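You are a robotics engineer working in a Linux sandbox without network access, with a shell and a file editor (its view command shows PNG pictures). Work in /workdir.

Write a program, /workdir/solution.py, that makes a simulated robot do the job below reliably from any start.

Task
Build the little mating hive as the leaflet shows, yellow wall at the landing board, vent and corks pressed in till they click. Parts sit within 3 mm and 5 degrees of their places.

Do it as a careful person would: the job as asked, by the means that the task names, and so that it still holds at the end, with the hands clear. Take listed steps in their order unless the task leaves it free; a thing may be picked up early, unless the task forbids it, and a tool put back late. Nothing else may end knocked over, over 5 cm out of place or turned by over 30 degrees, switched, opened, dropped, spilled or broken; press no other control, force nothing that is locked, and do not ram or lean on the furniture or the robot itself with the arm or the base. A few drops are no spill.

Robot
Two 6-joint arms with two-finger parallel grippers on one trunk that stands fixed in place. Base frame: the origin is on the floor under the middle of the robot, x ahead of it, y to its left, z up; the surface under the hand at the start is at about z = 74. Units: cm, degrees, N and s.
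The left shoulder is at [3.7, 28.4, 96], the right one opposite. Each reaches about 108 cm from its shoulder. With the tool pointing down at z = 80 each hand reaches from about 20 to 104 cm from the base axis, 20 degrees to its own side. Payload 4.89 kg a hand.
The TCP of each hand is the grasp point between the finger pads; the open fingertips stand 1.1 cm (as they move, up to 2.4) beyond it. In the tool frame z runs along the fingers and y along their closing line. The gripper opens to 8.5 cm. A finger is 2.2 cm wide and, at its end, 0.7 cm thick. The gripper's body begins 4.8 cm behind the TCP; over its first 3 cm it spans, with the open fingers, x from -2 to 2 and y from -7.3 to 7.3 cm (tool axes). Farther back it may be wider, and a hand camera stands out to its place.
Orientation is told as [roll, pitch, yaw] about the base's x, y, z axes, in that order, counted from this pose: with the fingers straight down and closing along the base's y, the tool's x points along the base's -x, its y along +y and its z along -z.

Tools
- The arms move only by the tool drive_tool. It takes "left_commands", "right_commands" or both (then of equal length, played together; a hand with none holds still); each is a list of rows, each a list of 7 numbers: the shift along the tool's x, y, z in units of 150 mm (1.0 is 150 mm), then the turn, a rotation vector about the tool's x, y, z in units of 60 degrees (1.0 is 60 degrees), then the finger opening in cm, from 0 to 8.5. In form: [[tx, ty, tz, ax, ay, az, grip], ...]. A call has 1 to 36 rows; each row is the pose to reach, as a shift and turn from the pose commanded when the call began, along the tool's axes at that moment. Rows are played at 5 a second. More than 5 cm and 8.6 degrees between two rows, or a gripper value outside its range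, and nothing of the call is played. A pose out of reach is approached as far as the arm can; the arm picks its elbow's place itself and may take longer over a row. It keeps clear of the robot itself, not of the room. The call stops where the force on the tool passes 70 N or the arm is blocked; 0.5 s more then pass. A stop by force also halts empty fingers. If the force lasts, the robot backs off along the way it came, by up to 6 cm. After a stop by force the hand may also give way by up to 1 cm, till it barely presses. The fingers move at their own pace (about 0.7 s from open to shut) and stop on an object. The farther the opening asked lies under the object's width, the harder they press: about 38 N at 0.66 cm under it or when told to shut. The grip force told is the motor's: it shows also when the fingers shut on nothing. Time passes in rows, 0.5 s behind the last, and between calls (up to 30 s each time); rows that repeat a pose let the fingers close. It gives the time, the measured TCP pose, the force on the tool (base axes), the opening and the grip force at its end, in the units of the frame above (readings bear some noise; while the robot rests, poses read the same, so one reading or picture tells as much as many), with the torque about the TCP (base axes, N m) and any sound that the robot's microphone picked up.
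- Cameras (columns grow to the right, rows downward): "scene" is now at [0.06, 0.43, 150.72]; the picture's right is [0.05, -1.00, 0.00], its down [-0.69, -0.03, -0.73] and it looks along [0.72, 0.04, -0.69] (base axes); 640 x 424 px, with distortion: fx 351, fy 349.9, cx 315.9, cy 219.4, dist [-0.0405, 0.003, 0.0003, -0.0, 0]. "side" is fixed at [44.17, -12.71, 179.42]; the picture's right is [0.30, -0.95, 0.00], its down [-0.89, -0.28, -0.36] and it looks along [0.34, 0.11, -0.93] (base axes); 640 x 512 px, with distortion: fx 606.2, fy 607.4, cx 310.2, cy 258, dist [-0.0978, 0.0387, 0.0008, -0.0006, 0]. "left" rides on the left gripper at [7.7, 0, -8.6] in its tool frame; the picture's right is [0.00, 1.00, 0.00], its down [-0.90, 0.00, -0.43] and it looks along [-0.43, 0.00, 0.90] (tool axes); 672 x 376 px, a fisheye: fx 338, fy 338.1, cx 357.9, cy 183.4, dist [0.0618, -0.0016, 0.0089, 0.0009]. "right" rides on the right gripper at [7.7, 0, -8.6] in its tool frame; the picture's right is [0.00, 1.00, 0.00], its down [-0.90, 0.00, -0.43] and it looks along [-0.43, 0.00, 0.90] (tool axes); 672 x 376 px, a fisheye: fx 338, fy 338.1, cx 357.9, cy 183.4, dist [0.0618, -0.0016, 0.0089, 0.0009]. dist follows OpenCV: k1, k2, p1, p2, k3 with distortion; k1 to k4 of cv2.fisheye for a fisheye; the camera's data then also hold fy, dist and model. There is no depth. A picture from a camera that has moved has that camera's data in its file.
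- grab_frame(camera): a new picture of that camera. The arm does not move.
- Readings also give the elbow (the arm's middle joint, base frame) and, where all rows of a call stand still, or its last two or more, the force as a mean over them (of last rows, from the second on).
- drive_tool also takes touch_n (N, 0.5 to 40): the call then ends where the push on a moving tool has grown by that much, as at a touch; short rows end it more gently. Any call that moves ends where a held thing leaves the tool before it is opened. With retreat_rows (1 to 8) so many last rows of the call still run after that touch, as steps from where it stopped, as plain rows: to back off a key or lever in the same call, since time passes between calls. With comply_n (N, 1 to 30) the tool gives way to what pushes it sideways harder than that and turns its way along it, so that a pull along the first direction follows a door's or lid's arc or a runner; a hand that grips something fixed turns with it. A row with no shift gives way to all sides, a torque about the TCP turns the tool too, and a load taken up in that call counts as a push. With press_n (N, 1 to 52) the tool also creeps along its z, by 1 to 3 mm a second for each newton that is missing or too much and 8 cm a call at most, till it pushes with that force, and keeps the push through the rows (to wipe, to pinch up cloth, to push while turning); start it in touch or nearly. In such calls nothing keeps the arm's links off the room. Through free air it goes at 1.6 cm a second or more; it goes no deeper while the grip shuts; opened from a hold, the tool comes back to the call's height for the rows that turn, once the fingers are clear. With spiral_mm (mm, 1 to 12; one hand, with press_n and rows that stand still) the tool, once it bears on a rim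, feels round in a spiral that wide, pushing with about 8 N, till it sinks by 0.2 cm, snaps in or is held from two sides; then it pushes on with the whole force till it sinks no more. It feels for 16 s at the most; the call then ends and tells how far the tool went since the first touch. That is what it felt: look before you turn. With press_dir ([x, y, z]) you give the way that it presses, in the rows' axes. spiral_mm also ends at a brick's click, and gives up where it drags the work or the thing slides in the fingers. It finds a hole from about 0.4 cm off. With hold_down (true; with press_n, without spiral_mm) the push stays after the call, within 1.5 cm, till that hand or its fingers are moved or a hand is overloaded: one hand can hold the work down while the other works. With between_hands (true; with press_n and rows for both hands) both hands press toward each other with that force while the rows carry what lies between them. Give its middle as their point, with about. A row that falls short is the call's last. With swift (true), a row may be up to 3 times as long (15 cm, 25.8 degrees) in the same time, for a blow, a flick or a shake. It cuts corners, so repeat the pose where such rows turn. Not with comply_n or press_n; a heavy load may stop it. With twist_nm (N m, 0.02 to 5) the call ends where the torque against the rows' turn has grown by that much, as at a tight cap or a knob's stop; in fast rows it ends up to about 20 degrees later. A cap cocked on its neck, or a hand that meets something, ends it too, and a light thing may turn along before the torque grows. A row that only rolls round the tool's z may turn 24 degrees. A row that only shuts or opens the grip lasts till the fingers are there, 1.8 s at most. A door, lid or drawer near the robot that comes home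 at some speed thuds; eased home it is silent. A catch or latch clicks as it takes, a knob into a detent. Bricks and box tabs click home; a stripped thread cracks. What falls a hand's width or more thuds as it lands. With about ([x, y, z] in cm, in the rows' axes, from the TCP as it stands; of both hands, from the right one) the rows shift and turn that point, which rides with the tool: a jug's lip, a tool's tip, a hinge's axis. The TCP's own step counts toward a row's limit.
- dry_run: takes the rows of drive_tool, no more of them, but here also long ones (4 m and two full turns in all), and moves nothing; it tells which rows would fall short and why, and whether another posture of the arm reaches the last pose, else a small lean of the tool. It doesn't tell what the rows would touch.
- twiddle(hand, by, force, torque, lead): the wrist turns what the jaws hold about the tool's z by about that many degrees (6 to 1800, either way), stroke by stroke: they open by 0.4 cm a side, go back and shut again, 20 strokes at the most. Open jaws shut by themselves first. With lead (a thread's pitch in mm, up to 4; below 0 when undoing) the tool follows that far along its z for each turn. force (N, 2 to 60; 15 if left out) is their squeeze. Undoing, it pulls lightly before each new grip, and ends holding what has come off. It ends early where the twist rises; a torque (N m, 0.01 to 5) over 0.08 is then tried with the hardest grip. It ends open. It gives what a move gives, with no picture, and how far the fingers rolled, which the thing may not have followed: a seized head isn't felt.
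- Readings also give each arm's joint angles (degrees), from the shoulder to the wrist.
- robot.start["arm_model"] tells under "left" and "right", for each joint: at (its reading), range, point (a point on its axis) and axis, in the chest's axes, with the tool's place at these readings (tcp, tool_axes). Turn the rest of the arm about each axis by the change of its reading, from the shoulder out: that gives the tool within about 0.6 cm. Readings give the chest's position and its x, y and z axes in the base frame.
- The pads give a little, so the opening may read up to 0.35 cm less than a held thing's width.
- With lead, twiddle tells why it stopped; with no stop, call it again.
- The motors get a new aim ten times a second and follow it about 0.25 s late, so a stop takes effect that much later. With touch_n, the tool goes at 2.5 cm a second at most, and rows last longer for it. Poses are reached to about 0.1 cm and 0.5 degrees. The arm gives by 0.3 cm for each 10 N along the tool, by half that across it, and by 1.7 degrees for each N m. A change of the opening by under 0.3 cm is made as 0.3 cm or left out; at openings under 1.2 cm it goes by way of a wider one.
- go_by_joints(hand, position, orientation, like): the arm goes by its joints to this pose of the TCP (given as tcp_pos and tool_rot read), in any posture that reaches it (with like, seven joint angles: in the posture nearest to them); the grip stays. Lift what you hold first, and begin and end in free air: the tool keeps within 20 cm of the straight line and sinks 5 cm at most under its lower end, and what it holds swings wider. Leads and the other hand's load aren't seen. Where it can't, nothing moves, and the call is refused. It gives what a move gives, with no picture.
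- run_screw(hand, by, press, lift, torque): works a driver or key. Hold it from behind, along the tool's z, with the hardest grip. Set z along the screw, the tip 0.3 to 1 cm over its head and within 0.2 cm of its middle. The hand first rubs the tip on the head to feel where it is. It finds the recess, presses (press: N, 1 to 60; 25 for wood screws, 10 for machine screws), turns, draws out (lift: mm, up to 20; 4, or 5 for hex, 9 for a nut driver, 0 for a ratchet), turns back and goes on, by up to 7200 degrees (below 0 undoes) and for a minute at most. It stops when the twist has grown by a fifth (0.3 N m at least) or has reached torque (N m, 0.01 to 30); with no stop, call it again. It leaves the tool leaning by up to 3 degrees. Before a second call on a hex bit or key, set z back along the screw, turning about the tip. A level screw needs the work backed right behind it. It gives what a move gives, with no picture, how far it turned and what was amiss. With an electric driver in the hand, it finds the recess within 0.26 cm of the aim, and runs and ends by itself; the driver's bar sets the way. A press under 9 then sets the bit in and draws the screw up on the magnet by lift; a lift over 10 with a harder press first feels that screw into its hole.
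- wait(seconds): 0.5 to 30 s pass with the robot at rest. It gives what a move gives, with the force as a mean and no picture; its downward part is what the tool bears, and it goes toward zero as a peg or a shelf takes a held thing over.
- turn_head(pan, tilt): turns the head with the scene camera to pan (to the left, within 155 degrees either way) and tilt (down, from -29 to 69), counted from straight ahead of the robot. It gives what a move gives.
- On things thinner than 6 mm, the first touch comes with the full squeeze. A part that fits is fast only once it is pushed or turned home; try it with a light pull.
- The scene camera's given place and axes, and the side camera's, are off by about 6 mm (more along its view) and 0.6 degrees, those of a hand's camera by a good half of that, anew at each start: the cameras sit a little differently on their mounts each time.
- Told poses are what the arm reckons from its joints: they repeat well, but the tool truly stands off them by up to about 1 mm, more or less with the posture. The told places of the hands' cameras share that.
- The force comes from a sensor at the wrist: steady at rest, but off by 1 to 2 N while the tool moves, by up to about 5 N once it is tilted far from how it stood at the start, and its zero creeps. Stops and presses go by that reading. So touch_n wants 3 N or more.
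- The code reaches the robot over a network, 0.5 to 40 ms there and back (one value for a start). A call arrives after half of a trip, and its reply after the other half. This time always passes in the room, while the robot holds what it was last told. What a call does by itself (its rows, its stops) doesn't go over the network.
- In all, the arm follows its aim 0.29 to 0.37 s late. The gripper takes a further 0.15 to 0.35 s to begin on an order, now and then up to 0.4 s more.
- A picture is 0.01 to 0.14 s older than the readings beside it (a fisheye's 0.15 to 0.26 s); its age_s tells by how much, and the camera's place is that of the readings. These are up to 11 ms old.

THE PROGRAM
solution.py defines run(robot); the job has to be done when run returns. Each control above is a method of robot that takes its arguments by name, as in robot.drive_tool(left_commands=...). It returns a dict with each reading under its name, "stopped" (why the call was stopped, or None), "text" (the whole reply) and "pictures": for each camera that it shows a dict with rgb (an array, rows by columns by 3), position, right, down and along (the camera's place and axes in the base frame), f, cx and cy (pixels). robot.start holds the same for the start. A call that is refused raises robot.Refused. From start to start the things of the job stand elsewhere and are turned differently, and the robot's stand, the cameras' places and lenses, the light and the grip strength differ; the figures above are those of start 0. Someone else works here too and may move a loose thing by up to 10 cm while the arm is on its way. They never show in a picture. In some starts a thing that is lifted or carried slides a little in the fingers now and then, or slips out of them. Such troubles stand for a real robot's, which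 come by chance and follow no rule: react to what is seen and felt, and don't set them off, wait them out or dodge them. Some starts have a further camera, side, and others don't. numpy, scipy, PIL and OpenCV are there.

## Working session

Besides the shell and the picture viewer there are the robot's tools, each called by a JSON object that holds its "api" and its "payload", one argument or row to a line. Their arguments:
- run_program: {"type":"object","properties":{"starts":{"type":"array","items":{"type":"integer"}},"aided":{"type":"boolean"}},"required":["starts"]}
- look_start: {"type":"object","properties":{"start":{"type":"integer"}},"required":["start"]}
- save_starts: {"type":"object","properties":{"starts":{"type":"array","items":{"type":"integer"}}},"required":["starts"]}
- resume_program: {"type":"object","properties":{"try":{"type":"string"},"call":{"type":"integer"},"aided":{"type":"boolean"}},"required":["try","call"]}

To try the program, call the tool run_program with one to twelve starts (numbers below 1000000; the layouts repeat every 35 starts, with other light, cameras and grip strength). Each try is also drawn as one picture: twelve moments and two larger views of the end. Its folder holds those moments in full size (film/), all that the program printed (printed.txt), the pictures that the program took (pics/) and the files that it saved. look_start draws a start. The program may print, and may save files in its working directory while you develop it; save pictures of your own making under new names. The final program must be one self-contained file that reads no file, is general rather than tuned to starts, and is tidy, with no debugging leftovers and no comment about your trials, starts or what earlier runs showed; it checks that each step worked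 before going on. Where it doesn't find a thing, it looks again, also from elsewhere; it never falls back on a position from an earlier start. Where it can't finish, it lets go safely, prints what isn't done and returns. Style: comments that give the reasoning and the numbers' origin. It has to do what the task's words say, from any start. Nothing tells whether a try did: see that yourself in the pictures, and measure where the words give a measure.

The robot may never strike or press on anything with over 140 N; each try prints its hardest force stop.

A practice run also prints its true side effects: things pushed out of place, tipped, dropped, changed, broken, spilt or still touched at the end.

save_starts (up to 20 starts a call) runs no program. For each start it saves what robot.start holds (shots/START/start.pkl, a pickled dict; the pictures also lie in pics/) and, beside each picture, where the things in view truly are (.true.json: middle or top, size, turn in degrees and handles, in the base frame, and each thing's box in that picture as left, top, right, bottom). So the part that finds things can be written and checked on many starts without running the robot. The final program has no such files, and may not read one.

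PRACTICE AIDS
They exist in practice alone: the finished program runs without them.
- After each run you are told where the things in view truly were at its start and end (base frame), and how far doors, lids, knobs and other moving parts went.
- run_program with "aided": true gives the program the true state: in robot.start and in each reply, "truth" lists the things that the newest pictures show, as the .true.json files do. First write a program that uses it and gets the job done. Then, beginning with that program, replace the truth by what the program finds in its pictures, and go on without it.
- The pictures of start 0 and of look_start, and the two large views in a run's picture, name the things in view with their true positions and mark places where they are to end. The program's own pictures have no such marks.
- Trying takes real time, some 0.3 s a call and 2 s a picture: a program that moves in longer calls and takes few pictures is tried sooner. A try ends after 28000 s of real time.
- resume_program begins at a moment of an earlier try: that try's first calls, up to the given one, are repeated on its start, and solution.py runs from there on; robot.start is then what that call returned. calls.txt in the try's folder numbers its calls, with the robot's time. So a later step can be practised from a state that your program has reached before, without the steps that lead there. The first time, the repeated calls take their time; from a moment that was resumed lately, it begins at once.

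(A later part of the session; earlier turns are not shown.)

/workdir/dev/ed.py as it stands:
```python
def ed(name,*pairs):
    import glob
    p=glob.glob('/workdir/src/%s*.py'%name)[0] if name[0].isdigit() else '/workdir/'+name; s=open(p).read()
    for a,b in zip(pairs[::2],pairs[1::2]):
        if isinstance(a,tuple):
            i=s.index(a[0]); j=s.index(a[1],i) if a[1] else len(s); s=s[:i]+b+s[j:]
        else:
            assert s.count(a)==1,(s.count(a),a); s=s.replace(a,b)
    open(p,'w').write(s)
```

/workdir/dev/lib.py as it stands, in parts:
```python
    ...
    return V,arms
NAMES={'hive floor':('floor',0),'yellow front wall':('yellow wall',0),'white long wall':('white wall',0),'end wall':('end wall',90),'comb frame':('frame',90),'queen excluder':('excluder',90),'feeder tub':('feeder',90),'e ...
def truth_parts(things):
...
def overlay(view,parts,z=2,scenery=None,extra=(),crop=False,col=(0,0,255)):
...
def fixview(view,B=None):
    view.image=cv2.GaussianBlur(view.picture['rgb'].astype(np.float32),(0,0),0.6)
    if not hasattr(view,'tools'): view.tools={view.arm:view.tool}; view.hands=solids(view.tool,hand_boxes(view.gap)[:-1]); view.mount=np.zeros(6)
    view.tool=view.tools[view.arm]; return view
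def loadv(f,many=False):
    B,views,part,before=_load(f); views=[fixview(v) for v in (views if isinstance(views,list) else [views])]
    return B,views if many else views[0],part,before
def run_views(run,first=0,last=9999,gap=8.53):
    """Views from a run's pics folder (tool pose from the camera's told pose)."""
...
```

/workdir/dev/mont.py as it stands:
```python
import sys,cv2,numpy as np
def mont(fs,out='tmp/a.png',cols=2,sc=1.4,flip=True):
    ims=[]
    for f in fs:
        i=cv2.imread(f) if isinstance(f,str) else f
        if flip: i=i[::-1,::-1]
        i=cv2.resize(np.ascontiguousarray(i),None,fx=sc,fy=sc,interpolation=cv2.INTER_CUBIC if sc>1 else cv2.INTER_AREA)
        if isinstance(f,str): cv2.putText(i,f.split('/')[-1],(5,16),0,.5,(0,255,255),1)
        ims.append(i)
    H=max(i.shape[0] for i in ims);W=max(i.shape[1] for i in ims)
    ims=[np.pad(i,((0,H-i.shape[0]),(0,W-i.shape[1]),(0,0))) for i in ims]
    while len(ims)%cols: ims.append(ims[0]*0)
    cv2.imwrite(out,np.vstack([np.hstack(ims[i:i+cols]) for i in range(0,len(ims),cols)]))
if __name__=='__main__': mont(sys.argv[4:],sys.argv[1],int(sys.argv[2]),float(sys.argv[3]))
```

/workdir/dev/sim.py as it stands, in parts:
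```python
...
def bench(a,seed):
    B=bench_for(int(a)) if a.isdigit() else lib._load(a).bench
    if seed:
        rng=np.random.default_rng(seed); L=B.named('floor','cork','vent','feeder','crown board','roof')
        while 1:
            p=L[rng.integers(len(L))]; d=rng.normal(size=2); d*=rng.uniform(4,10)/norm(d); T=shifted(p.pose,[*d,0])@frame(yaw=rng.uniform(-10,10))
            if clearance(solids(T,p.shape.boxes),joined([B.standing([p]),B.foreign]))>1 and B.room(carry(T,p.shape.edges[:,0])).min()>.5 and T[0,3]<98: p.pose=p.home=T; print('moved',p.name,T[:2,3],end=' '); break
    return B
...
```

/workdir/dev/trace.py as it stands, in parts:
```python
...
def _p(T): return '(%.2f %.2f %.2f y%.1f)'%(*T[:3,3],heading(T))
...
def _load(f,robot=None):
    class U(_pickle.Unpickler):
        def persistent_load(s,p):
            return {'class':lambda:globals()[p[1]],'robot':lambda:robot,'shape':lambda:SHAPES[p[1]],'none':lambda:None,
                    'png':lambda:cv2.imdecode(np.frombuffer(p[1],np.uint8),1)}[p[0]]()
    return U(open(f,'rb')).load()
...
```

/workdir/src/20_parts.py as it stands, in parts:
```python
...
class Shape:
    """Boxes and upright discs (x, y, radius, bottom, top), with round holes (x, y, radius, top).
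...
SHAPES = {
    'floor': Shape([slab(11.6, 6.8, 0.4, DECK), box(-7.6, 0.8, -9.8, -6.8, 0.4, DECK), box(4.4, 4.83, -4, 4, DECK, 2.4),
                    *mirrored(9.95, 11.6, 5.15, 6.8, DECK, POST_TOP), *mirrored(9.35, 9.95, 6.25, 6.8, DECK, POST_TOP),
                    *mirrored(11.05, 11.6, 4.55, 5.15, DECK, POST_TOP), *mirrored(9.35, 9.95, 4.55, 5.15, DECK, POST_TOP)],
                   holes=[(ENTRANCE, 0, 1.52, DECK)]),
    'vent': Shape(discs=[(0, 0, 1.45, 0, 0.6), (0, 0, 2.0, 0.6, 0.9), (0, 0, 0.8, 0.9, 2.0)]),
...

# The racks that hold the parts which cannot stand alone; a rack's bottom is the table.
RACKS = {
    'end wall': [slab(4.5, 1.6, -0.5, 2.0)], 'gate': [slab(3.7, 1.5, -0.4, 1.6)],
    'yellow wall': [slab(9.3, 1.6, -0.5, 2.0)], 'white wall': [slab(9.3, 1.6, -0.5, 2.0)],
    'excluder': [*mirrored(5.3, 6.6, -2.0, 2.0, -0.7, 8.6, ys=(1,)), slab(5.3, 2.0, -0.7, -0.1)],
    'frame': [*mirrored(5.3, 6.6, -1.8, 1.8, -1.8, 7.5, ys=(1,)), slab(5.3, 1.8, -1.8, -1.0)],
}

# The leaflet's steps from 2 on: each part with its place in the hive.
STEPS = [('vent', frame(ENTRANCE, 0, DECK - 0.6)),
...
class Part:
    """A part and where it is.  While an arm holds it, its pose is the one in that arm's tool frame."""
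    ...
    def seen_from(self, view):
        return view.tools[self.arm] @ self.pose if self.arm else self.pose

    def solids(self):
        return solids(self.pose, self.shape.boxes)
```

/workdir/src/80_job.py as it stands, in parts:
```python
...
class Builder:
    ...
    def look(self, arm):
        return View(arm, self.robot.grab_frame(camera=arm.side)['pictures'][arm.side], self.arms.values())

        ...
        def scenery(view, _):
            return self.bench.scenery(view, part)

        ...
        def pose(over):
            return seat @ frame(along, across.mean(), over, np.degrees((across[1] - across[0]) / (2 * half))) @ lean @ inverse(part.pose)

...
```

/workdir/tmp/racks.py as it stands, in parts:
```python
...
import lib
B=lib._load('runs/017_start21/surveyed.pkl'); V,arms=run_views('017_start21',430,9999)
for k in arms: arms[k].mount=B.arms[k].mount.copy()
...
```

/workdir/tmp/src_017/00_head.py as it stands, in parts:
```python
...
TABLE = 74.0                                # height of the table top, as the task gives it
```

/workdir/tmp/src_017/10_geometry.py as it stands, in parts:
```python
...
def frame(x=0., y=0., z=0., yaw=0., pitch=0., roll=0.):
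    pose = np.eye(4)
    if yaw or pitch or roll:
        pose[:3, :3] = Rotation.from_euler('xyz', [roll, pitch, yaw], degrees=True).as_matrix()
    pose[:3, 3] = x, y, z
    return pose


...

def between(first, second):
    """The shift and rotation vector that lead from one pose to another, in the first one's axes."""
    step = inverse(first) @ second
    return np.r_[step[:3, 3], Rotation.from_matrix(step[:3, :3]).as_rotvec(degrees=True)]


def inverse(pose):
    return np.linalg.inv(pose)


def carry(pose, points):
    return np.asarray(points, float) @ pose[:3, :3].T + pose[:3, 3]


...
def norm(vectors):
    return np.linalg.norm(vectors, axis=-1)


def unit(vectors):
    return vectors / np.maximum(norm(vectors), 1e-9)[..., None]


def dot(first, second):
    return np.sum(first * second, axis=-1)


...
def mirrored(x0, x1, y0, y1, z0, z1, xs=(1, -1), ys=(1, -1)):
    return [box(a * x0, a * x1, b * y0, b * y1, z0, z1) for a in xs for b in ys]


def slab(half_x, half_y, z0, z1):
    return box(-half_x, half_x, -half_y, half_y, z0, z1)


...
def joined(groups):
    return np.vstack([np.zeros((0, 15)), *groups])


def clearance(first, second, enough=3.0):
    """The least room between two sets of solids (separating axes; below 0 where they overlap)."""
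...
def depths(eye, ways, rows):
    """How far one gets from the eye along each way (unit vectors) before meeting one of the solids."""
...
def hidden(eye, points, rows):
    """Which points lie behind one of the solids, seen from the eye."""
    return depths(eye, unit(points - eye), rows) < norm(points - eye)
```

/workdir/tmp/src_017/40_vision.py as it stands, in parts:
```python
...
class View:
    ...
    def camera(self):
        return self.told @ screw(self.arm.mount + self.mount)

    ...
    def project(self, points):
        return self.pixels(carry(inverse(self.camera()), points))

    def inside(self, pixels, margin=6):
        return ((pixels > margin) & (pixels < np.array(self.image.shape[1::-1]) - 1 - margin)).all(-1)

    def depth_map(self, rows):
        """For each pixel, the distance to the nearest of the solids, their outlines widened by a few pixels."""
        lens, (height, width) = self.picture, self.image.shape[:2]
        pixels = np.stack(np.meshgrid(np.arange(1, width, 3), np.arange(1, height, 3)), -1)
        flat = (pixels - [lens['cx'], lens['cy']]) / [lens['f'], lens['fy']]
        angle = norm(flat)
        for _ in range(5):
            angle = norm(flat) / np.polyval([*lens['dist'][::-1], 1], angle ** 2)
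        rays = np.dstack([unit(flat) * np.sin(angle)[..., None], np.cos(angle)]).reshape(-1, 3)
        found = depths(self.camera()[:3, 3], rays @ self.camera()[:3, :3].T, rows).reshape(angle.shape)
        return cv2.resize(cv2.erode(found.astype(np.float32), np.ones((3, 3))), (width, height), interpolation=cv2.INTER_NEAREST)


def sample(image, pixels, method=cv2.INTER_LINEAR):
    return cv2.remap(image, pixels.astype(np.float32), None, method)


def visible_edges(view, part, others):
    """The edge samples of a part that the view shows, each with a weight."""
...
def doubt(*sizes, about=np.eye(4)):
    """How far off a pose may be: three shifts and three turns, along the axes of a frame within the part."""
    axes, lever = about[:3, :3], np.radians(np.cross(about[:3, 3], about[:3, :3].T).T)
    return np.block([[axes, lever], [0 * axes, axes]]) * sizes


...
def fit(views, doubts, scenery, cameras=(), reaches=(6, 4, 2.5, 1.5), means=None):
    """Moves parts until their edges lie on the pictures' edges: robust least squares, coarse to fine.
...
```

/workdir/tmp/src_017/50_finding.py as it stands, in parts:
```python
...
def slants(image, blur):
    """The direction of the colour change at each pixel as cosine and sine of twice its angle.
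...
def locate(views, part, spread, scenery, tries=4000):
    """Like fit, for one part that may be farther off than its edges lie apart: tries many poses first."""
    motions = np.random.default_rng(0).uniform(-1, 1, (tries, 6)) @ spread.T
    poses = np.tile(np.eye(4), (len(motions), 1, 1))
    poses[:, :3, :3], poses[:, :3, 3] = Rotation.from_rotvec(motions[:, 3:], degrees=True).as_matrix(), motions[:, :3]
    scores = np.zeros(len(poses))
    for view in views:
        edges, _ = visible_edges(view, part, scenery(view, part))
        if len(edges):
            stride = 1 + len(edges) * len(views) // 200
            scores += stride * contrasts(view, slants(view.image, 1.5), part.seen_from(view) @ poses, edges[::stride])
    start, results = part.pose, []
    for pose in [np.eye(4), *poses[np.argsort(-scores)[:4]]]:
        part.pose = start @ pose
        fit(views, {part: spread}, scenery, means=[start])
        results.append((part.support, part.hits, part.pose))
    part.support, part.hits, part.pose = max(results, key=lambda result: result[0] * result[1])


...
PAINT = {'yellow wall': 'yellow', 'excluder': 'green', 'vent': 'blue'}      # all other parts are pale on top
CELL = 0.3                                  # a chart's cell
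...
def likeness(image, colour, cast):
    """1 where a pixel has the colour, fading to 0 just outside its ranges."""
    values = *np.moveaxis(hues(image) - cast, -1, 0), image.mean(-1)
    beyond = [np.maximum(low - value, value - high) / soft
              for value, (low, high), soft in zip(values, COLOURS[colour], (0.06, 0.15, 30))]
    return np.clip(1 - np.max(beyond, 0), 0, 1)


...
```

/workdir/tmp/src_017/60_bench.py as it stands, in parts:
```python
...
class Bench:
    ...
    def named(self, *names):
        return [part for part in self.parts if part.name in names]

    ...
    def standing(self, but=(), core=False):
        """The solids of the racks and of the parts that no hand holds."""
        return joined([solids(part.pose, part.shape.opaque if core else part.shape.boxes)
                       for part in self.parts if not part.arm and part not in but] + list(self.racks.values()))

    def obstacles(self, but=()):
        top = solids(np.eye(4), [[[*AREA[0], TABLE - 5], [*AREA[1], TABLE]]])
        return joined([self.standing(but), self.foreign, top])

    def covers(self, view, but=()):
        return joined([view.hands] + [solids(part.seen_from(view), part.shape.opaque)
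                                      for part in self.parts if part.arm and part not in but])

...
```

View /workdir/tmp/g1.png

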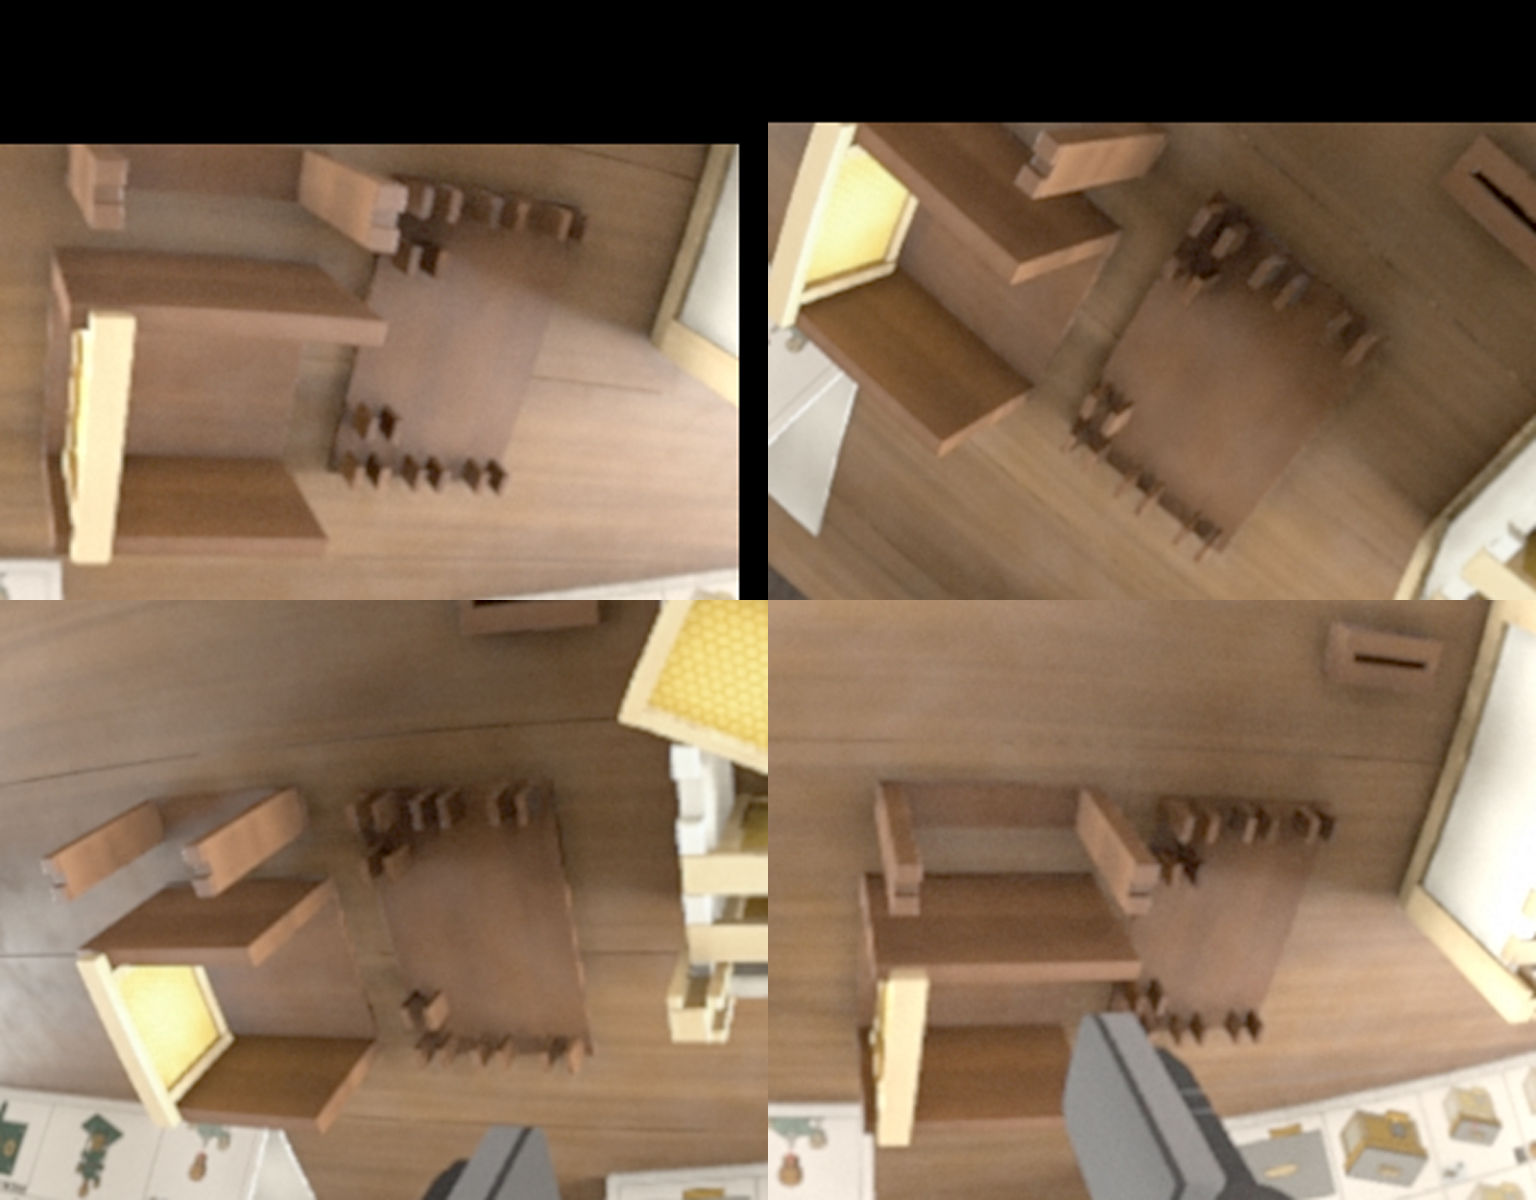

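```bash
cd /workdir; cat > tmp/racks2.py <<'E'
from lib import *
import lib
B=lib._load('runs/017_start21/surveyed.pkl'); V,arms=run_views('017_start21',380,480)
for k in arms: arms[k].mount=B.arms[k].mount.copy()
for p in B.bench.parts:
    if p.name in RACKS: print(p.name,lib._p(p.pose))
Y=B.bench.named('yellow wall')[0].pose; x0,y0=Y[:2,3]
def rect(z,xr,yr,s=30):
    X,Yy=np.meshgrid(np.arange(*xr,1/s),np.arange(*yr,1/s)); P=np.dstack([X+x0,Yy+y0,0*X+z]); L=[]
    for v in V:
        u=v.project(P); ok=v.inside(u)&~hidden(v.camera()[:3,3],P[::10,::10].reshape(-1,3),v.hands).any()
        if ok.all() and norm(v.camera()[:3,3]-P.mean((0,1)))<52:
            g=sample(np.log(v.image+5),u,cv2.INTER_CUBIC); L.append(g-cv2.GaussianBlur(g,(0,0),40))
    im=np.clip(128+400*np.mean(L,0),0,255).astype(np.uint8)[:,:,::-1].copy()
    for x in range(int(xr[0]),int(xr[1])+1):
        for y in range(int(yr[0]),int(yr[1])+1): cv2.circle(im,(int((x-xr[0])*s),int((y-yr[0])*s)),2 if x%5==0 and y%5==0 else 1,(0,0,255),-1)
    cv2.putText(im,'z%.1f n%d'%(z,len(L)),(5,20),0,.6,(255,255,255),2); return im
I=[rect(z,(-12,12),(-8,8)) for z in (74.5,76,76.5,77)]
cv2.imwrite('tmp/g1.png',np.vstack([np.hstack(I[:2]),np.hstack(I[2:])]))
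E
./py tmp/racks2.py
```

```text
yellow wall (84.20 -10.83 74.50 y179.9)
excluder (75.82 -27.30 74.70 y-90.0)
frame (87.00 -21.92 75.80 y-0.1)
frame (86.98 -25.52 75.80 y179.9)
frame (86.98 -29.10 75.80 y179.9)
frame (86.99 -32.71 75.80 y179.8)
white wall (84.20 -6.22 74.50 y179.9)
end wall (77.79 -15.01 74.50 y179.9)
end wall (90.59 -15.03 74.50 y179.9)
gate (65.22 -4.08 74.40 y-89.8)
```

View /workdir/tmp/g1.png

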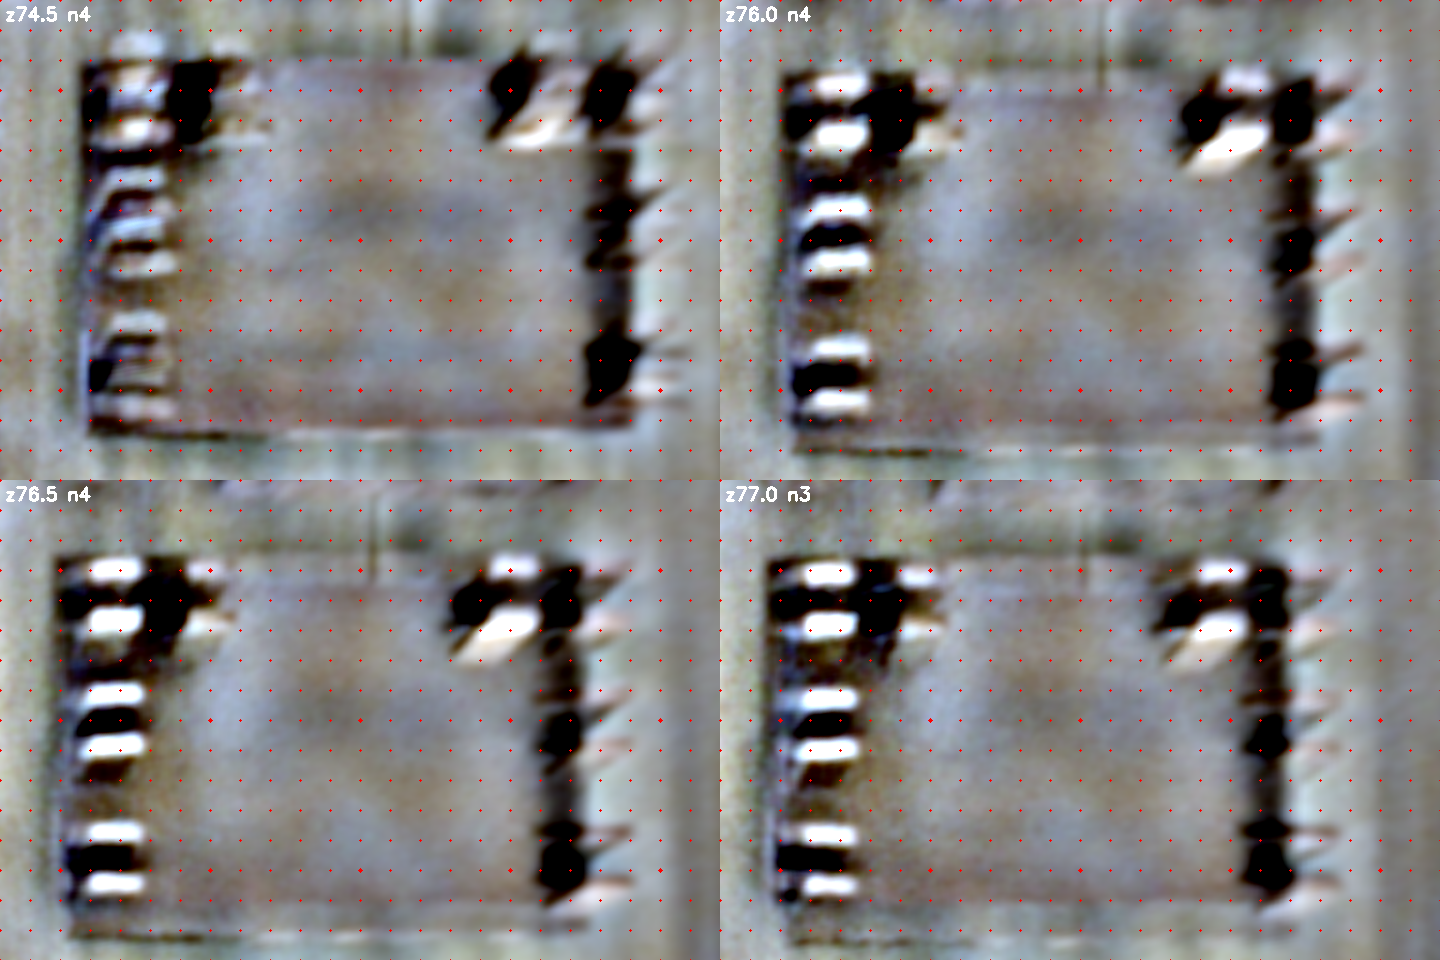

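```bash
cd /workdir; cat > tmp/racks3.py <<'E'
from lib import *
import lib
ims=[]
def crop(v,parts,c,r,z,sc=None):
    im=overlay(v,parts,z=z,scenery=sc); raw=overlay(v,[],z=z); u=((v.project(c)+.5)*z).astype(int)+400
    f=lambda i:cv2.resize(cv2.copyMakeBorder((255*(i/255)**.7).astype(np.uint8),400,400,400,400,0)[u[1]-r:u[1]+r,u[0]-r:u[0]+r],(300,300),interpolation=cv2.INTER_AREA)
    return np.vstack([f(raw),f(im)])
for f in sorted(glob.glob('runs/017_start*/v*_vent.pkl')):
    B,views,part,before=loadv(f,True)
    if part.arm and len(views)>1 and len(ims)<2: v=views[1]; ims.append(crop(v,[part],carry(part.seen_from(v),[0,0,1]),240,7,B.bench.scenery))
for f in sorted(glob.glob('runs/015_start1[2-5]/v*_cork.pkl')):
    B,views,part,before=loadv(f,True)
    if part.arm and len(ims)<3: v=views[0]; ims.append(crop(v,[part],carry(part.seen_from(v),[0,0,1]),240,4,B.bench.scenery))
B=lib._load('runs/017_start21/surveyed.pkl'); V,arms=run_views('017_start21',250,480)
for k in arms: arms[k].mount=B.arms[k].mount.copy()
for name,c,r in(('excluder',[5.9,0,9],200),('gate',[0,0,1],260)):
    p=B.bench.named(name)[0]; c=carry(p.pose,c); W=[v for v in V if v.inside(v.project(c),30) and not hidden(v.camera()[:3,3],c[None],v.hands)[0] and v.n>380]
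    W.sort(key=lambda v:norm(v.camera()[:3,3]-c)); v=W[0]
    ims.append(crop(v,[Part('x',p.pose,Shape(RACKS[name],spacing=.15))],c,r,5))
cv2.imwrite('tmp/g1.png',np.hstack(ims))
E
./py tmp/racks3.py
```

```text
(no output)
```

View /workdir/tmp/g1.png

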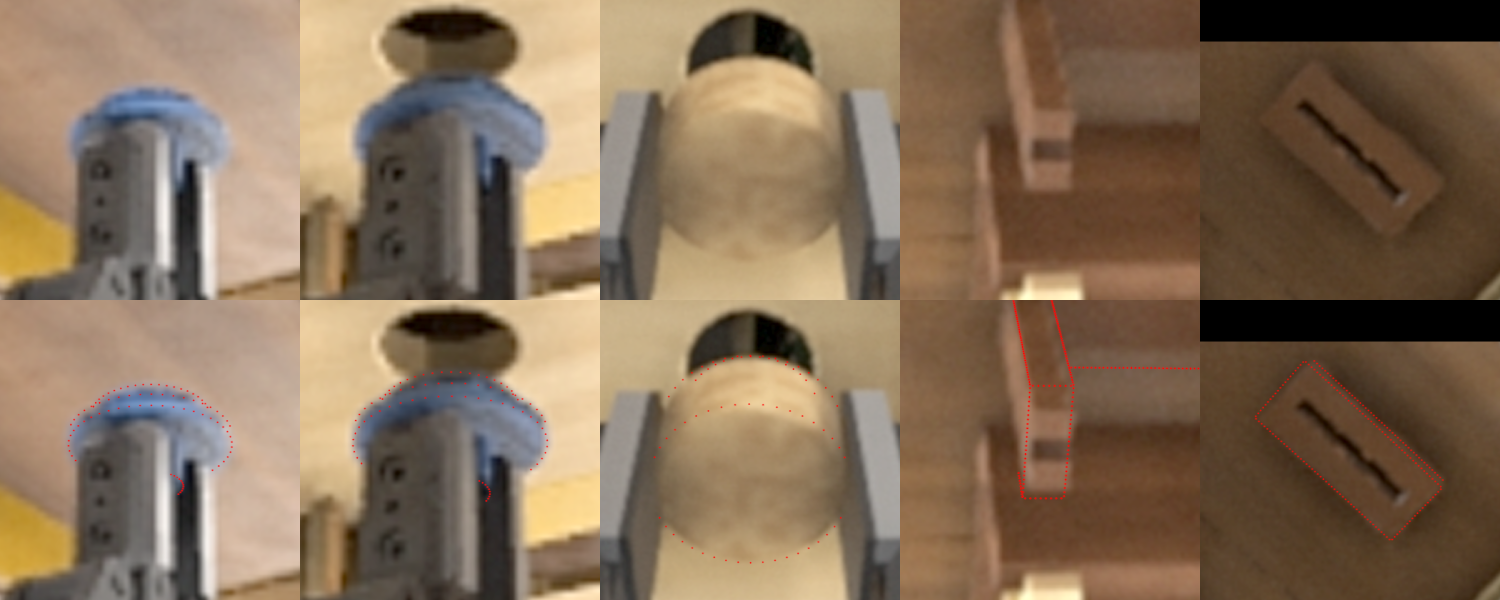

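```bash
cd /workdir; grep -n "RACKS" src/*.py dev/*.py | cut -c1-170; for r in 015_start13 017_start21 017_start24 017_start25; do grep -h "TROUBLE\|found\|tried" runs/$r/log.txt | head -8 | cut -c1-150; done; grep -l "TROUBLE.*slipped\|TROUBLE.*left the" runs/01[345]*/log.txt; grep -h "TROUBLE" runs/013*/log.txt | cut -c1-100 | sort -k3 | uniq -f1 -c | sort -rn | head -20
```

```text
src/20_parts.py:97:RACKS = {
src/60_bench.py:12:    return frame(z=TABLE - (RACKS[name][0][0][2] if name in RACKS else 0))
src/60_bench.py:61:            rack = solids(part.pose, RACKS[name] if rest[2, 2] > 0.9 and rest[2, 3] > TABLE else [])
src/60_bench.py:94:                    if name in RACKS:
src/60_bench.py:95:                        self.racks[part] = solids(part.pose, RACKS[name])
src/70_planning.py:73:    return max(3.0, RACKS[part.name][0][1][2] + 1.3) if part.name in RACKS else 3.0
src/80_job.py:165:        places += [part.home] if part.name in RACKS else []
src/80_job.py:200:            if part.name not in RACKS and not self.sight(views, part):
src/80_job.py:352:        entry = RACKS[part.name][0][1][2] if part.name in RACKS and place[2, 3] > TABLE + 0.2 else 0
dev/evalsight.py:27:        if part.arm or sup<0.3 or (name not in RACKS and part.hits>1000) or part not in B.bench.parts: continue
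dev/lib.py:45:        if p.name in RACKS: B.racks[p]=solids(p.pose,RACKS[p.name])
130    TROUBLE the part slipped out of the left hand
138    tried white wall [ 71.79 -14.77  75.6 ] 0.24 73.01
138    tried white wall [84.17  8.89 74.5 ] 0.7 578.33
138    found white wall [ 0.  0.  1. 74.] None
249    TROUBLE the white wall does not go in
328    TROUBLE the part slipped out of the left hand
338    tried yellow wall [ 60.47 -14.44  75.6 ] 0.11 49.67
338    tried yellow wall [83.87  4.19 74.5 ] 0.05 46.61
383    TROUBLE the part slipped out of the right hand
392    tried frame [72.9  10.98 76.8 ] 0.18 116.5
392    tried frame [ 87.05 -29.09  75.8 ] 0.08 45.54
392    found frame [ 0.  0.  1. 74.] None
409    tried frame [72.9  10.98 76.8 ] 0.21 270.18
409    tried frame [ 87.05 -29.09  75.8 ] 0.1 153.32
409    found frame [ 0.  0.  1. 74.] None
409    TROUBLE cannot find the frame
 75    TROUBLE the part slipped out of the right hand
 83    tried end wall [61.69  6.35 75.6 ] 0.36 34.43
 83    tried end wall [ 77.84 -19.91  74.5 ] 0.77 431.79
 83    found end wall [ 0.  0.  1. 74.] None
 94    TROUBLE the end wall has turned in the fingers
360    TROUBLE the gate does not go in
372    TROUBLE the gate is not where it should be
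382    tried gate [75.23 12.25 75.6 ] 0.2 46.23
 25    TROUBLE the part slipped out of the right hand
 33    found feeder [ 0.  0.  1. 74.] None
 51    found feeder [ 0.  0.  1. 74.] None
 51    TROUBLE cannot find the feeder
 59    found feeder [ 0.  0.  1. 74.] None
 77    found feeder [ 0.  0.  1. 74.] None
 77    TROUBLE cannot find the feeder
 85    found feeder [ 0.  0.  1. 74.] None
runs/013_start11/log.txt
runs/013_start3/log.txt
runs/013_start4/log.txt
runs/015_start13/log.txt
runs/015_start17/log.txt
runs/015_start19/log.txt
runs/015_start23/log.txt
     16 485    TROUBLE cannot find the floor
     16  58    TROUBLE the right arm did not arrive: None
     11  88    TROUBLE the left arm did not arrive: None
     10 217    TROUBLE no room to move the gate to
      7  33    TROUBLE the floor is not where it should be
      5  56    TROUBLE no room to move the vent to
      4 110    TROUBLE cannot find the vent
      4  97    TROUBLE the part slipped out of the right hand
      2 190    TROUBLE the end wall does not go in
      1  85    TROUBLE the part slipped out of the left hand
      1  27    TROUBLE the feeder is not where it should be
      1  26    TROUBLE the vent is not where it should be
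```

```bash
cd /workdir; cat > tmp/e1.py <<'E'
from ed import ed
ed('20',("# The racks that","# The leaflet's steps"),'''# The racks that hold the parts which cannot stand alone.  Each begins with its plate, which lies on the table.
RACKS = {
    'end wall': [slab(5.0, 2.0, -0.5, 0), *mirrored(0.7, 2.5, 0.6, 1.3, 0, 2.5)],
    **dict.fromkeys(('yellow wall', 'white wall'), [slab(9.3, 2.3, -0.5, 0), *mirrored(7.2, 9.1, 0.6, 1.3, 0, 2.5)]),
    'gate': [slab(3.7, 1.5, -0.4, 0), *mirrored(-3.7, 3.7, 0.25, 1.5, 0, 1.6, xs=(1,))],
    'excluder': [slab(6.6, 2.0, -0.7, -0.2), *mirrored(5.3, 6.6, -1.6, 1.6, -0.2, 8.6, ys=(1,)),
                 *mirrored(5.3, 6.6, 0.4, 1.6, 8.6, 9.4)],
    'frame': [slab(6.6, 1.8, -1.8, -1.3), *mirrored(5.3, 6.6, -1.8, 1.8, -1.3, 7.5, ys=(1,))],
}

''')
ed('70',"RACKS[part.name][0][1][2] + 1.3","RACKS[part.name][-1][1][2] + 1.3")
ed('80',"RACKS[part.name][0][1][2] if","RACKS[part.name][-1][1][2] if")
ed('40',("    def depth_map(","def sample("),'''    def rays(self, pixels):
        """The directions in the base frame in which some pixels look."""
        lens = self.picture
        flat = (pixels - [lens['cx'], lens['cy']]) / [lens['f'], lens['fy']]
        angle = norm(flat)
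        for _ in range(5):
            angle = norm(flat) / np.polyval([*lens['dist'][::-1], 1], angle ** 2)
        return np.dstack([unit(flat) * np.sin(angle)[..., None], np.cos(angle)]) @ self.camera()[:3, :3].T

    def depth_map(self, rows):
        """For each pixel, the distance to the nearest of the solids, their outlines widened by a few pixels."""
        height, width = self.image.shape[:2]
        rays = self.rays(np.stack(np.meshgrid(np.arange(1, width, 3), np.arange(1, height, 3)), -1))
        found = depths(self.camera()[:3, 3], rays.reshape(-1, 3), rows).reshape(rays.shape[:2])
        return cv2.resize(cv2.erode(found.astype(np.float32), np.ones((3, 3))), (width, height), interpolation=cv2.INTER_NEAREST)


''')
ed('10',"""def between(""",'''def screws(motions):
    poses = np.tile(np.eye(4), (len(motions), 1, 1))
    poses[:, :3, :3], poses[:, :3, 3] = Rotation.from_rotvec(motions[:, 3:], degrees=True).as_matrix(), motions[:, :3]
    return poses


def between(''')
ed('50',("    motions = np.random","    scores = np.zeros(len(poses))"),"    poses = screws(np.random.default_rng(0).uniform(-1, 1, (tries, 6)) @ spread.T)\n")
E
./py tmp/e1.py
cat > src/55_space.py <<'E'


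def products(first, second):
    """The six numbers of the symmetric product of two vectors, scaled so that dot products of them are true."""
    return (first[..., [0, 1, 2, 0, 0, 1]] * second[..., [0, 1, 2, 1, 2, 2]]
            + second[..., [0, 1, 2, 0, 0, 1]] * first[..., [0, 1, 2, 1, 2, 2]]) * np.float32([0.5] * 3 + [0.5 ** 0.5] * 3)


def along_line(points, ways):
    """Frames at some points whose x axes run along the given ways."""
    side = unit(np.cross(ways, [0.36, 0.48, 0.8]))
    poses = np.tile(np.eye(4), (len(points), 1, 1))
    poses[:, :3] = np.stack([ways, side, np.cross(ways, side), points], -1)
    return poses


class Space:
    """The edges that some views show in a block of space over the table, apart from those of known things.

    An edge through a point has to run along the picture's edge in every view.  So each cell sums a quadratic
    form over the views, which tells for any direction how well an edge that runs that way would fit.
    """

    def __init__(self, bench, views, low, high, colour):
        # The tallest that a fallen part gets is a frame standing on the hive.
        self.low = np.array([*low, TABLE + 0.1])
        cells = np.stack(np.meshgrid(*(np.arange(a, b, CELL, dtype=np.float32) for a, b in zip(self.low, [*high, TABLE + 21])),
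                                     indexing='ij'), -1)
        points = cells.reshape(len(cells), -1, 3)
        known = bench.standing(core=True)
        total, weights = np.zeros((*points.shape[:2], 7), np.float32), 0.8
        for view in views:
            rays = view.rays(np.dstack(np.indices(view.image.shape[:2])[::-1]))
            right, down = unit(np.gradient(rays, axis=1)), unit(np.gradient(rays, axis=0))
            slant = slants(view.image, 0.8)
            forms = -slant[..., :1] * (products(right, right) - products(down, down)) - 2 * slant[..., 1:] * products(right, down)
            unexplained = np.ones(view.image.shape[:2], np.float32)
            for part in bench.parts:
                edges, _ = visible_edges(view, part, bench.scenery(view, part))
                ends = view.project(carry(part.seen_from(view), edges[:, :1] + edges[:, 1:2] * [[-0.2], [0.2]]))
                cv2.polylines(unexplained, ends.round().astype(np.int32), False, 0, 3)
            pixels, distance = view.project(points), norm(points - view.camera()[:3, 3])
            clear = view.inside(pixels) & (sample(view.depth_map(joined([bench.covers(view), known])), pixels, cv2.INTER_NEAREST) > distance - 0.6)
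            weight = clear * sample(unexplained, pixels)
            layers = np.dstack([forms, likeness(view.image, colour, view.arm.cast)]).astype(np.float32)
            total += np.dstack([sample(layers[..., :4], pixels), sample(layers[..., 4:], pixels)]) * weight[..., None]
            weights = weights + weight
        self.field = (total / weights[..., None]).reshape(*cells.shape[:3], 7)
        self.field[[0, -1]] = self.field[:, [0, -1]] = self.field[:, :, [0, -1]] = 0
        for row in joined([known, bench.foreign]):
            half = row[3:6] @ abs(row[6:].reshape(3, 3)) + CELL
            block = tuple(slice(a, b) for a, b in zip(self.index(row[:3] - half), np.add(self.index(row[:3] + half), 1)))
            self.field[block][(abs((cells[block] - row[:3]) @ row[6:].reshape(3, 3).T) < row[3:6] + 0.2).all(-1)] = 0

    def index(self, points):
        cells = np.clip(((points - self.low) / CELL).round().astype(int), 0, np.array(self.field.shape[:3]) - 1)
        return tuple(np.moveaxis(cells, -1, 0))

    def scores(self, poses, edges):
        """How well a body's edge samples fit, for each of its poses."""
        turned = poses[:, :3, :3].transpose(0, 2, 1).astype(np.float32)
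        ways = edges[:, 1].astype(np.float32) @ turned
        found = self.field[self.index(edges[:, 0] @ turned + poses[:, None, :3, 3])]
        return np.mean(dot(found[..., :6], products(ways, ways)) * (0.3 + found[..., 6]), 1)

    def lines(self, count):
        """Frames that lie along the clearest straight edges."""
        strength = norm(self.field[..., :6]) * (0.3 + self.field[..., 6])
        best = np.unravel_index(np.argpartition(-strength.ravel(), 20000)[:20000], strength.shape)
        forms = (self.field[best][:, :6] / ([1] * 3 + [2 ** 0.5] * 3))[:, [[0, 3, 4], [3, 1, 5], [4, 5, 2]]]
        lines = along_line(self.low + CELL * np.transpose(best), np.linalg.eigh(forms)[1][..., 2])
        scores = self.scores(lines, np.array([[[x, 0, 0], [1, 0, 0]] for x in np.linspace(-0.9, 0.9, 7)]))
        for _ in range(count):
            line = lines[scores.argmax()]
            offsets = carry(inverse(line), lines[:, :3, 3])
            scores[(norm(offsets[:, 1:]) < 0.6) & (abs(offsets[:, 0]) < 6)] = -1
            yield line

    def candidates(self, shape):
        """Scores and poses at which a shape fits, best first: each of its edges is laid along each line and rolled about it."""
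        random = np.random.default_rng(0)
        few, many = (shape.edges[random.permutation(len(shape.edges))[:count]] for count in (50, 150))
        anchors = inverse(along_line(many[:, 0], many[:, 1] * random.choice([-1, 1], (len(many), 1))))
        layings = (screws(np.outer(np.arange(0, 360, 4), np.eye(6)[3]))[:, None] @ anchors).reshape(-1, 4, 4)
        middle, size = frame(*(shape.low + shape.high) / 2), norm(shape.high - shape.low) / 2
        found = []
        for line in self.lines(40):
            poses = line @ layings
            poses = poses[np.argsort(-self.scores(poses, few))[:12]]
            for step in (0.8, 0.6, 0.4, 0.25, 0.15):
                nudges = screws(random.normal(size=(80, 6)) * step * ([0.6] * 3 + [40 / size] * 3) * (random.random((80, 6)) < 0.5))
                tries = np.concatenate([poses[:, None], poses[:, None] @ middle @ nudges @ inverse(middle)], 1)
                scores = self.scores(tries.reshape(-1, 4, 4), many).reshape(len(poses), -1)
                poses = tries[np.arange(len(poses)), scores.argmax(1)]
            found += zip(scores.max(1), poses)
        return sorted(found, key=lambda candidate: -candidate[0])
E
cat > dev/evalfind.py <<'E'
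"""Runs the general finder on saved search views: evalfind.py run:viewsNNN[:extra picture range]"""
from lib import *
import lib,re
def load(spec):
    run,n=spec.split(':')[:2]; B,views,part=lib._load(f'runs/{run}/views{n}.pkl')[:3]
    views=[fixview(v) for v in views]
    if spec.count(':')>1:
        V,arms=run_views(run,int(n),int(n)+17)
        for v in V: v.arm=B.arms[v.arm.side]; v.tools={v.arm:v.tool}
        views+=V
    for p in [*B.bench.parts,part]:
        if p.name!='floor': p.shape=SHAPES[p.name]
    B.bench.racks={p:solids(p.home,RACKS[p.name]) for p in B.bench.racks}
    return B,views,part
if __name__=='__main__':
  ims=[]
  for spec in sys.argv[1:]:
    B,views,part=load(spec); t=time.time(); c=part.pose[:2,3]
    S=Space(B.bench,views,c-22,c+22,PAINT.get(part.name,'pale')); t1=time.time()-t
    C=S.candidates(part.shape); t2=time.time()-t
    print(spec,part.name,len(views),'t %.0f %.0f'%(t1,t2)); seen=[]; R=[]
    for sc,T in C:
        m=carry(T,(part.shape.low+part.shape.high)/2)
        if any(norm(m-a)<1 and abs(T[:3,1]@b)>.95 for a,b in seen): continue
        seen.append((m,T[:3,1])); p=Part(part.name,T)
        fit(views,{p:doubt(.5,.5,.5,4,4,4)},B.bench.scenery)
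        print('   %.3f'%sc,m,'up',T[:3,2],'-> sup %.2f hits %d'%(p.support,p.hits),carry(p.pose,(part.shape.low+part.shape.high)/2),p.pose[:3,2],'clear %.2f'%clearance(solids(p.pose,p.shape.opaque),B.bench.obstacles())); R.append(p)
        if len(seen)==6: break
    p=max(R,key=lambda p:p.support*p.hits**.5); ims.append(np.hstack([cv2.resize(overlay(v,[p],z=3,scenery=B.bench.scenery,crop=True),(380,300)) for v in views[:4]]))
  cv2.imwrite('tmp/g1.png',np.vstack(ims))
E
./py dev/evalfind.py 015_start13:338 017_start21:392 017_start24:382 017_start25:033 017_start24:083 2>&1 | cut -c1-200
```

```text
015_start13:338 yellow wall 4 t 2 11
   0.347 [72.3   2.03 77.3 ] up [-0.19 -0.98 -0.03] -> sup 0.70 hits 676 [72.3   1.94 77.21] [-0.18 -0.98 -0.01] clear -0.51
   0.259 [72.41  1.81 76.66] up [-0.12 -0.94 -0.34] -> sup 0.72 hits 724 [72.29  1.93 77.23] [-0.18 -0.98 -0.01] clear -0.48
   0.232 [71.92  1.93 78.52] up [-0.2  -0.97  0.12] -> sup 0.67 hits 714 [72.3   1.94 77.22] [-0.18 -0.98 -0.01] clear -0.51
   0.212 [72.81  2.17 75.56] up [-0.16 -0.97 -0.2 ] -> sup 0.74 hits 666 [72.28  1.94 77.22] [-0.18 -0.98 -0.01] clear -0.50
   0.184 [72.54  2.18 75.74] up [-0.12 -0.95 -0.28] -> sup 0.71 hits 758 [72.29  1.93 77.23] [-0.18 -0.98 -0.01] clear -0.49
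   0.175 [72.82  2.33 75.29] up [-0.04 -0.87 -0.5 ] -> sup 0.49 hits 488 [72.41  2.04 76.25] [-0.15 -0.95 -0.29] clear -1.80
017_start21:392 frame 4 t 2 10
   0.228 [67.9   9.21 85.95] up [-0.82  0.47  0.32] -> sup 0.65 hits 585 [67.88  9.15 86.1 ] [-0.82  0.47  0.33] clear -0.05
   0.173 [67.85  9.18 85.99] up [ 0.89 -0.47 -0.01] -> sup 0.27 hits 228 [67.73  9.31 86.29] [ 0.87 -0.46 -0.17] clear -0.05
   0.160 [67.91  8.94 84.77] up [-0.88  0.44  0.17] -> sup 0.32 hits 267 [67.84  9.14 85.54] [-0.84  0.47  0.28] clear -0.43
   0.153 [68.27  9.11 86.87] up [-0.7   0.52  0.49] -> sup 0.34 hits 327 [68.28  9.13 86.93] [-0.73  0.46  0.51] clear -0.07
   0.153 [58.88 10.83 81.71] up [-0.01 -1.   -0.01] -> sup 0.45 hits 201 [58.98 10.9  82.18] [ 0.01 -1.   -0.03] clear 0.18
   0.149 [58.91 10.05 82.82] up [-0.    1.    0.03] -> sup 0.41 hits 170 [59.07 10.62 82.19] [ 0.01  1.   -0.01] clear -0.03
017_start24:382 gate 4 t 2 10
   0.542 [65.38 44.88 74.58] up [1.   0.02 0.01] -> sup 0.72 hits 553 [65.5  44.99 74.21] [ 1.    0.02 -0.07] clear -0.24
   0.366 [65.19 44.83 75.33] up [ 0.95 -0.    0.33] -> sup 0.77 hits 518 [65.44 44.99 74.2 ] [ 1.    0.02 -0.03] clear -0.15
   0.307 [81.28 27.57 77.45] up [ 0.1   0.99 -0.13] -> sup 0.39 hits 124 [82.72 26.78 76.35] [ 0.15  0.98 -0.16] clear -1.07
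   0.288 [80.88 28.35 77.94] up [ 0.23  0.92 -0.33] -> sup 0.41 hits 140 [82.22 27.9  76.81] [ 0.33  0.88 -0.34] clear -0.94
   0.286 [80.88 26.48 77.82] up [-0.21 -0.96  0.2 ] -> sup 0.34 hits 111 [81.8  26.05 77.17] [-0.21 -0.96  0.17] clear -0.52
   0.280 [80.44 27.35 78.39] up [-0.26 -0.89  0.37] -> sup 0.37 hits 115 [81.37 26.74 77.57] [-0.29 -0.92  0.27] clear -0.33
017_start25:033 feeder 4 t 2 9
   0.303 [ 74.89 -44.67  76.84] up [ 0.3  -0.96  0.  ] -> sup 0.58 hits 301 [ 74.93 -44.83  76.31] [ 0.3  -0.95  0.02] clear -0.23
   0.277 [ 74.78 -44.24  77.9 ] up [ 0.27 -0.94  0.2 ] -> sup 0.37 hits 159 [ 74.78 -44.15  78.12] [ 0.29 -0.95  0.11] clear 1.16
   0.265 [102.55 -54.59  79.29] up [0.8  0.   0.59] -> sup 0.41 hits 179 [103.32 -54.71  78.43] [0.82 0.01 0.58] clear -4.64
   0.260 [102.54 -50.08  79.35] up [0.8 0.  0.6] -> sup 0.39 hits 169 [102.96 -50.39  78.68] [ 0.83 -0.01  0.56] clear -5.02
   0.258 [102.56 -47.79  79.3 ] up [0.81 0.   0.59] -> sup 0.40 hits 164 [103.07 -48.62  78.56] [ 0.83 -0.02  0.56] clear -4.88
   0.258 [102.5  -52.14  79.32] up [0.79 0.02 0.61] -> sup 0.39 hits 186 [102.88 -52.42  78.77] [0.8  0.04 0.59] clear -4.32
017_start24:083 end wall 4 t 2 10
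   0.235 [ 78.28 -14.7   80.84] up [ 0.06  0.99 -0.16] -> sup 0.35 hits 191 [ 78.42 -14.58  80.78] [ 0.03  0.99 -0.11] clear -3.38
   0.231 [ 77.03 -14.64  80.81] up [-0.05 -0.99  0.13] -> sup 0.33 hits 182 [ 76.92 -14.57  80.51] [-0.04 -0.99  0.1 ] clear -3.93
   0.227 [ 77.98 -14.77  79.85] up [-0.08 -0.97  0.22] -> sup 0.25 hits 128 [ 77.83 -14.76  79.67] [-0.08 -0.95  0.3 ] clear -4.40
   0.214 [ 78.73 -14.61  81.75] up [-0.04 -0.99  0.14] -> sup 0.31 hits 185 [ 78.92 -14.58  81.89] [-0.04 -0.98  0.18] clear -2.85
   0.211 [ 78.88 -14.67  79.92] up [-0.05  1.    0.07] -> sup 0.37 hits 176 [ 78.85 -14.65  79.69] [ 0.04  0.99 -0.1 ] clear -4.29
   0.202 [ 80.65 -14.71  81.17] up [-0.05 -0.97  0.22] -> sup 0.39 hits 176 [ 80.9  -14.61  81.11] [-0.02 -0.99  0.14] clear -2.91
```

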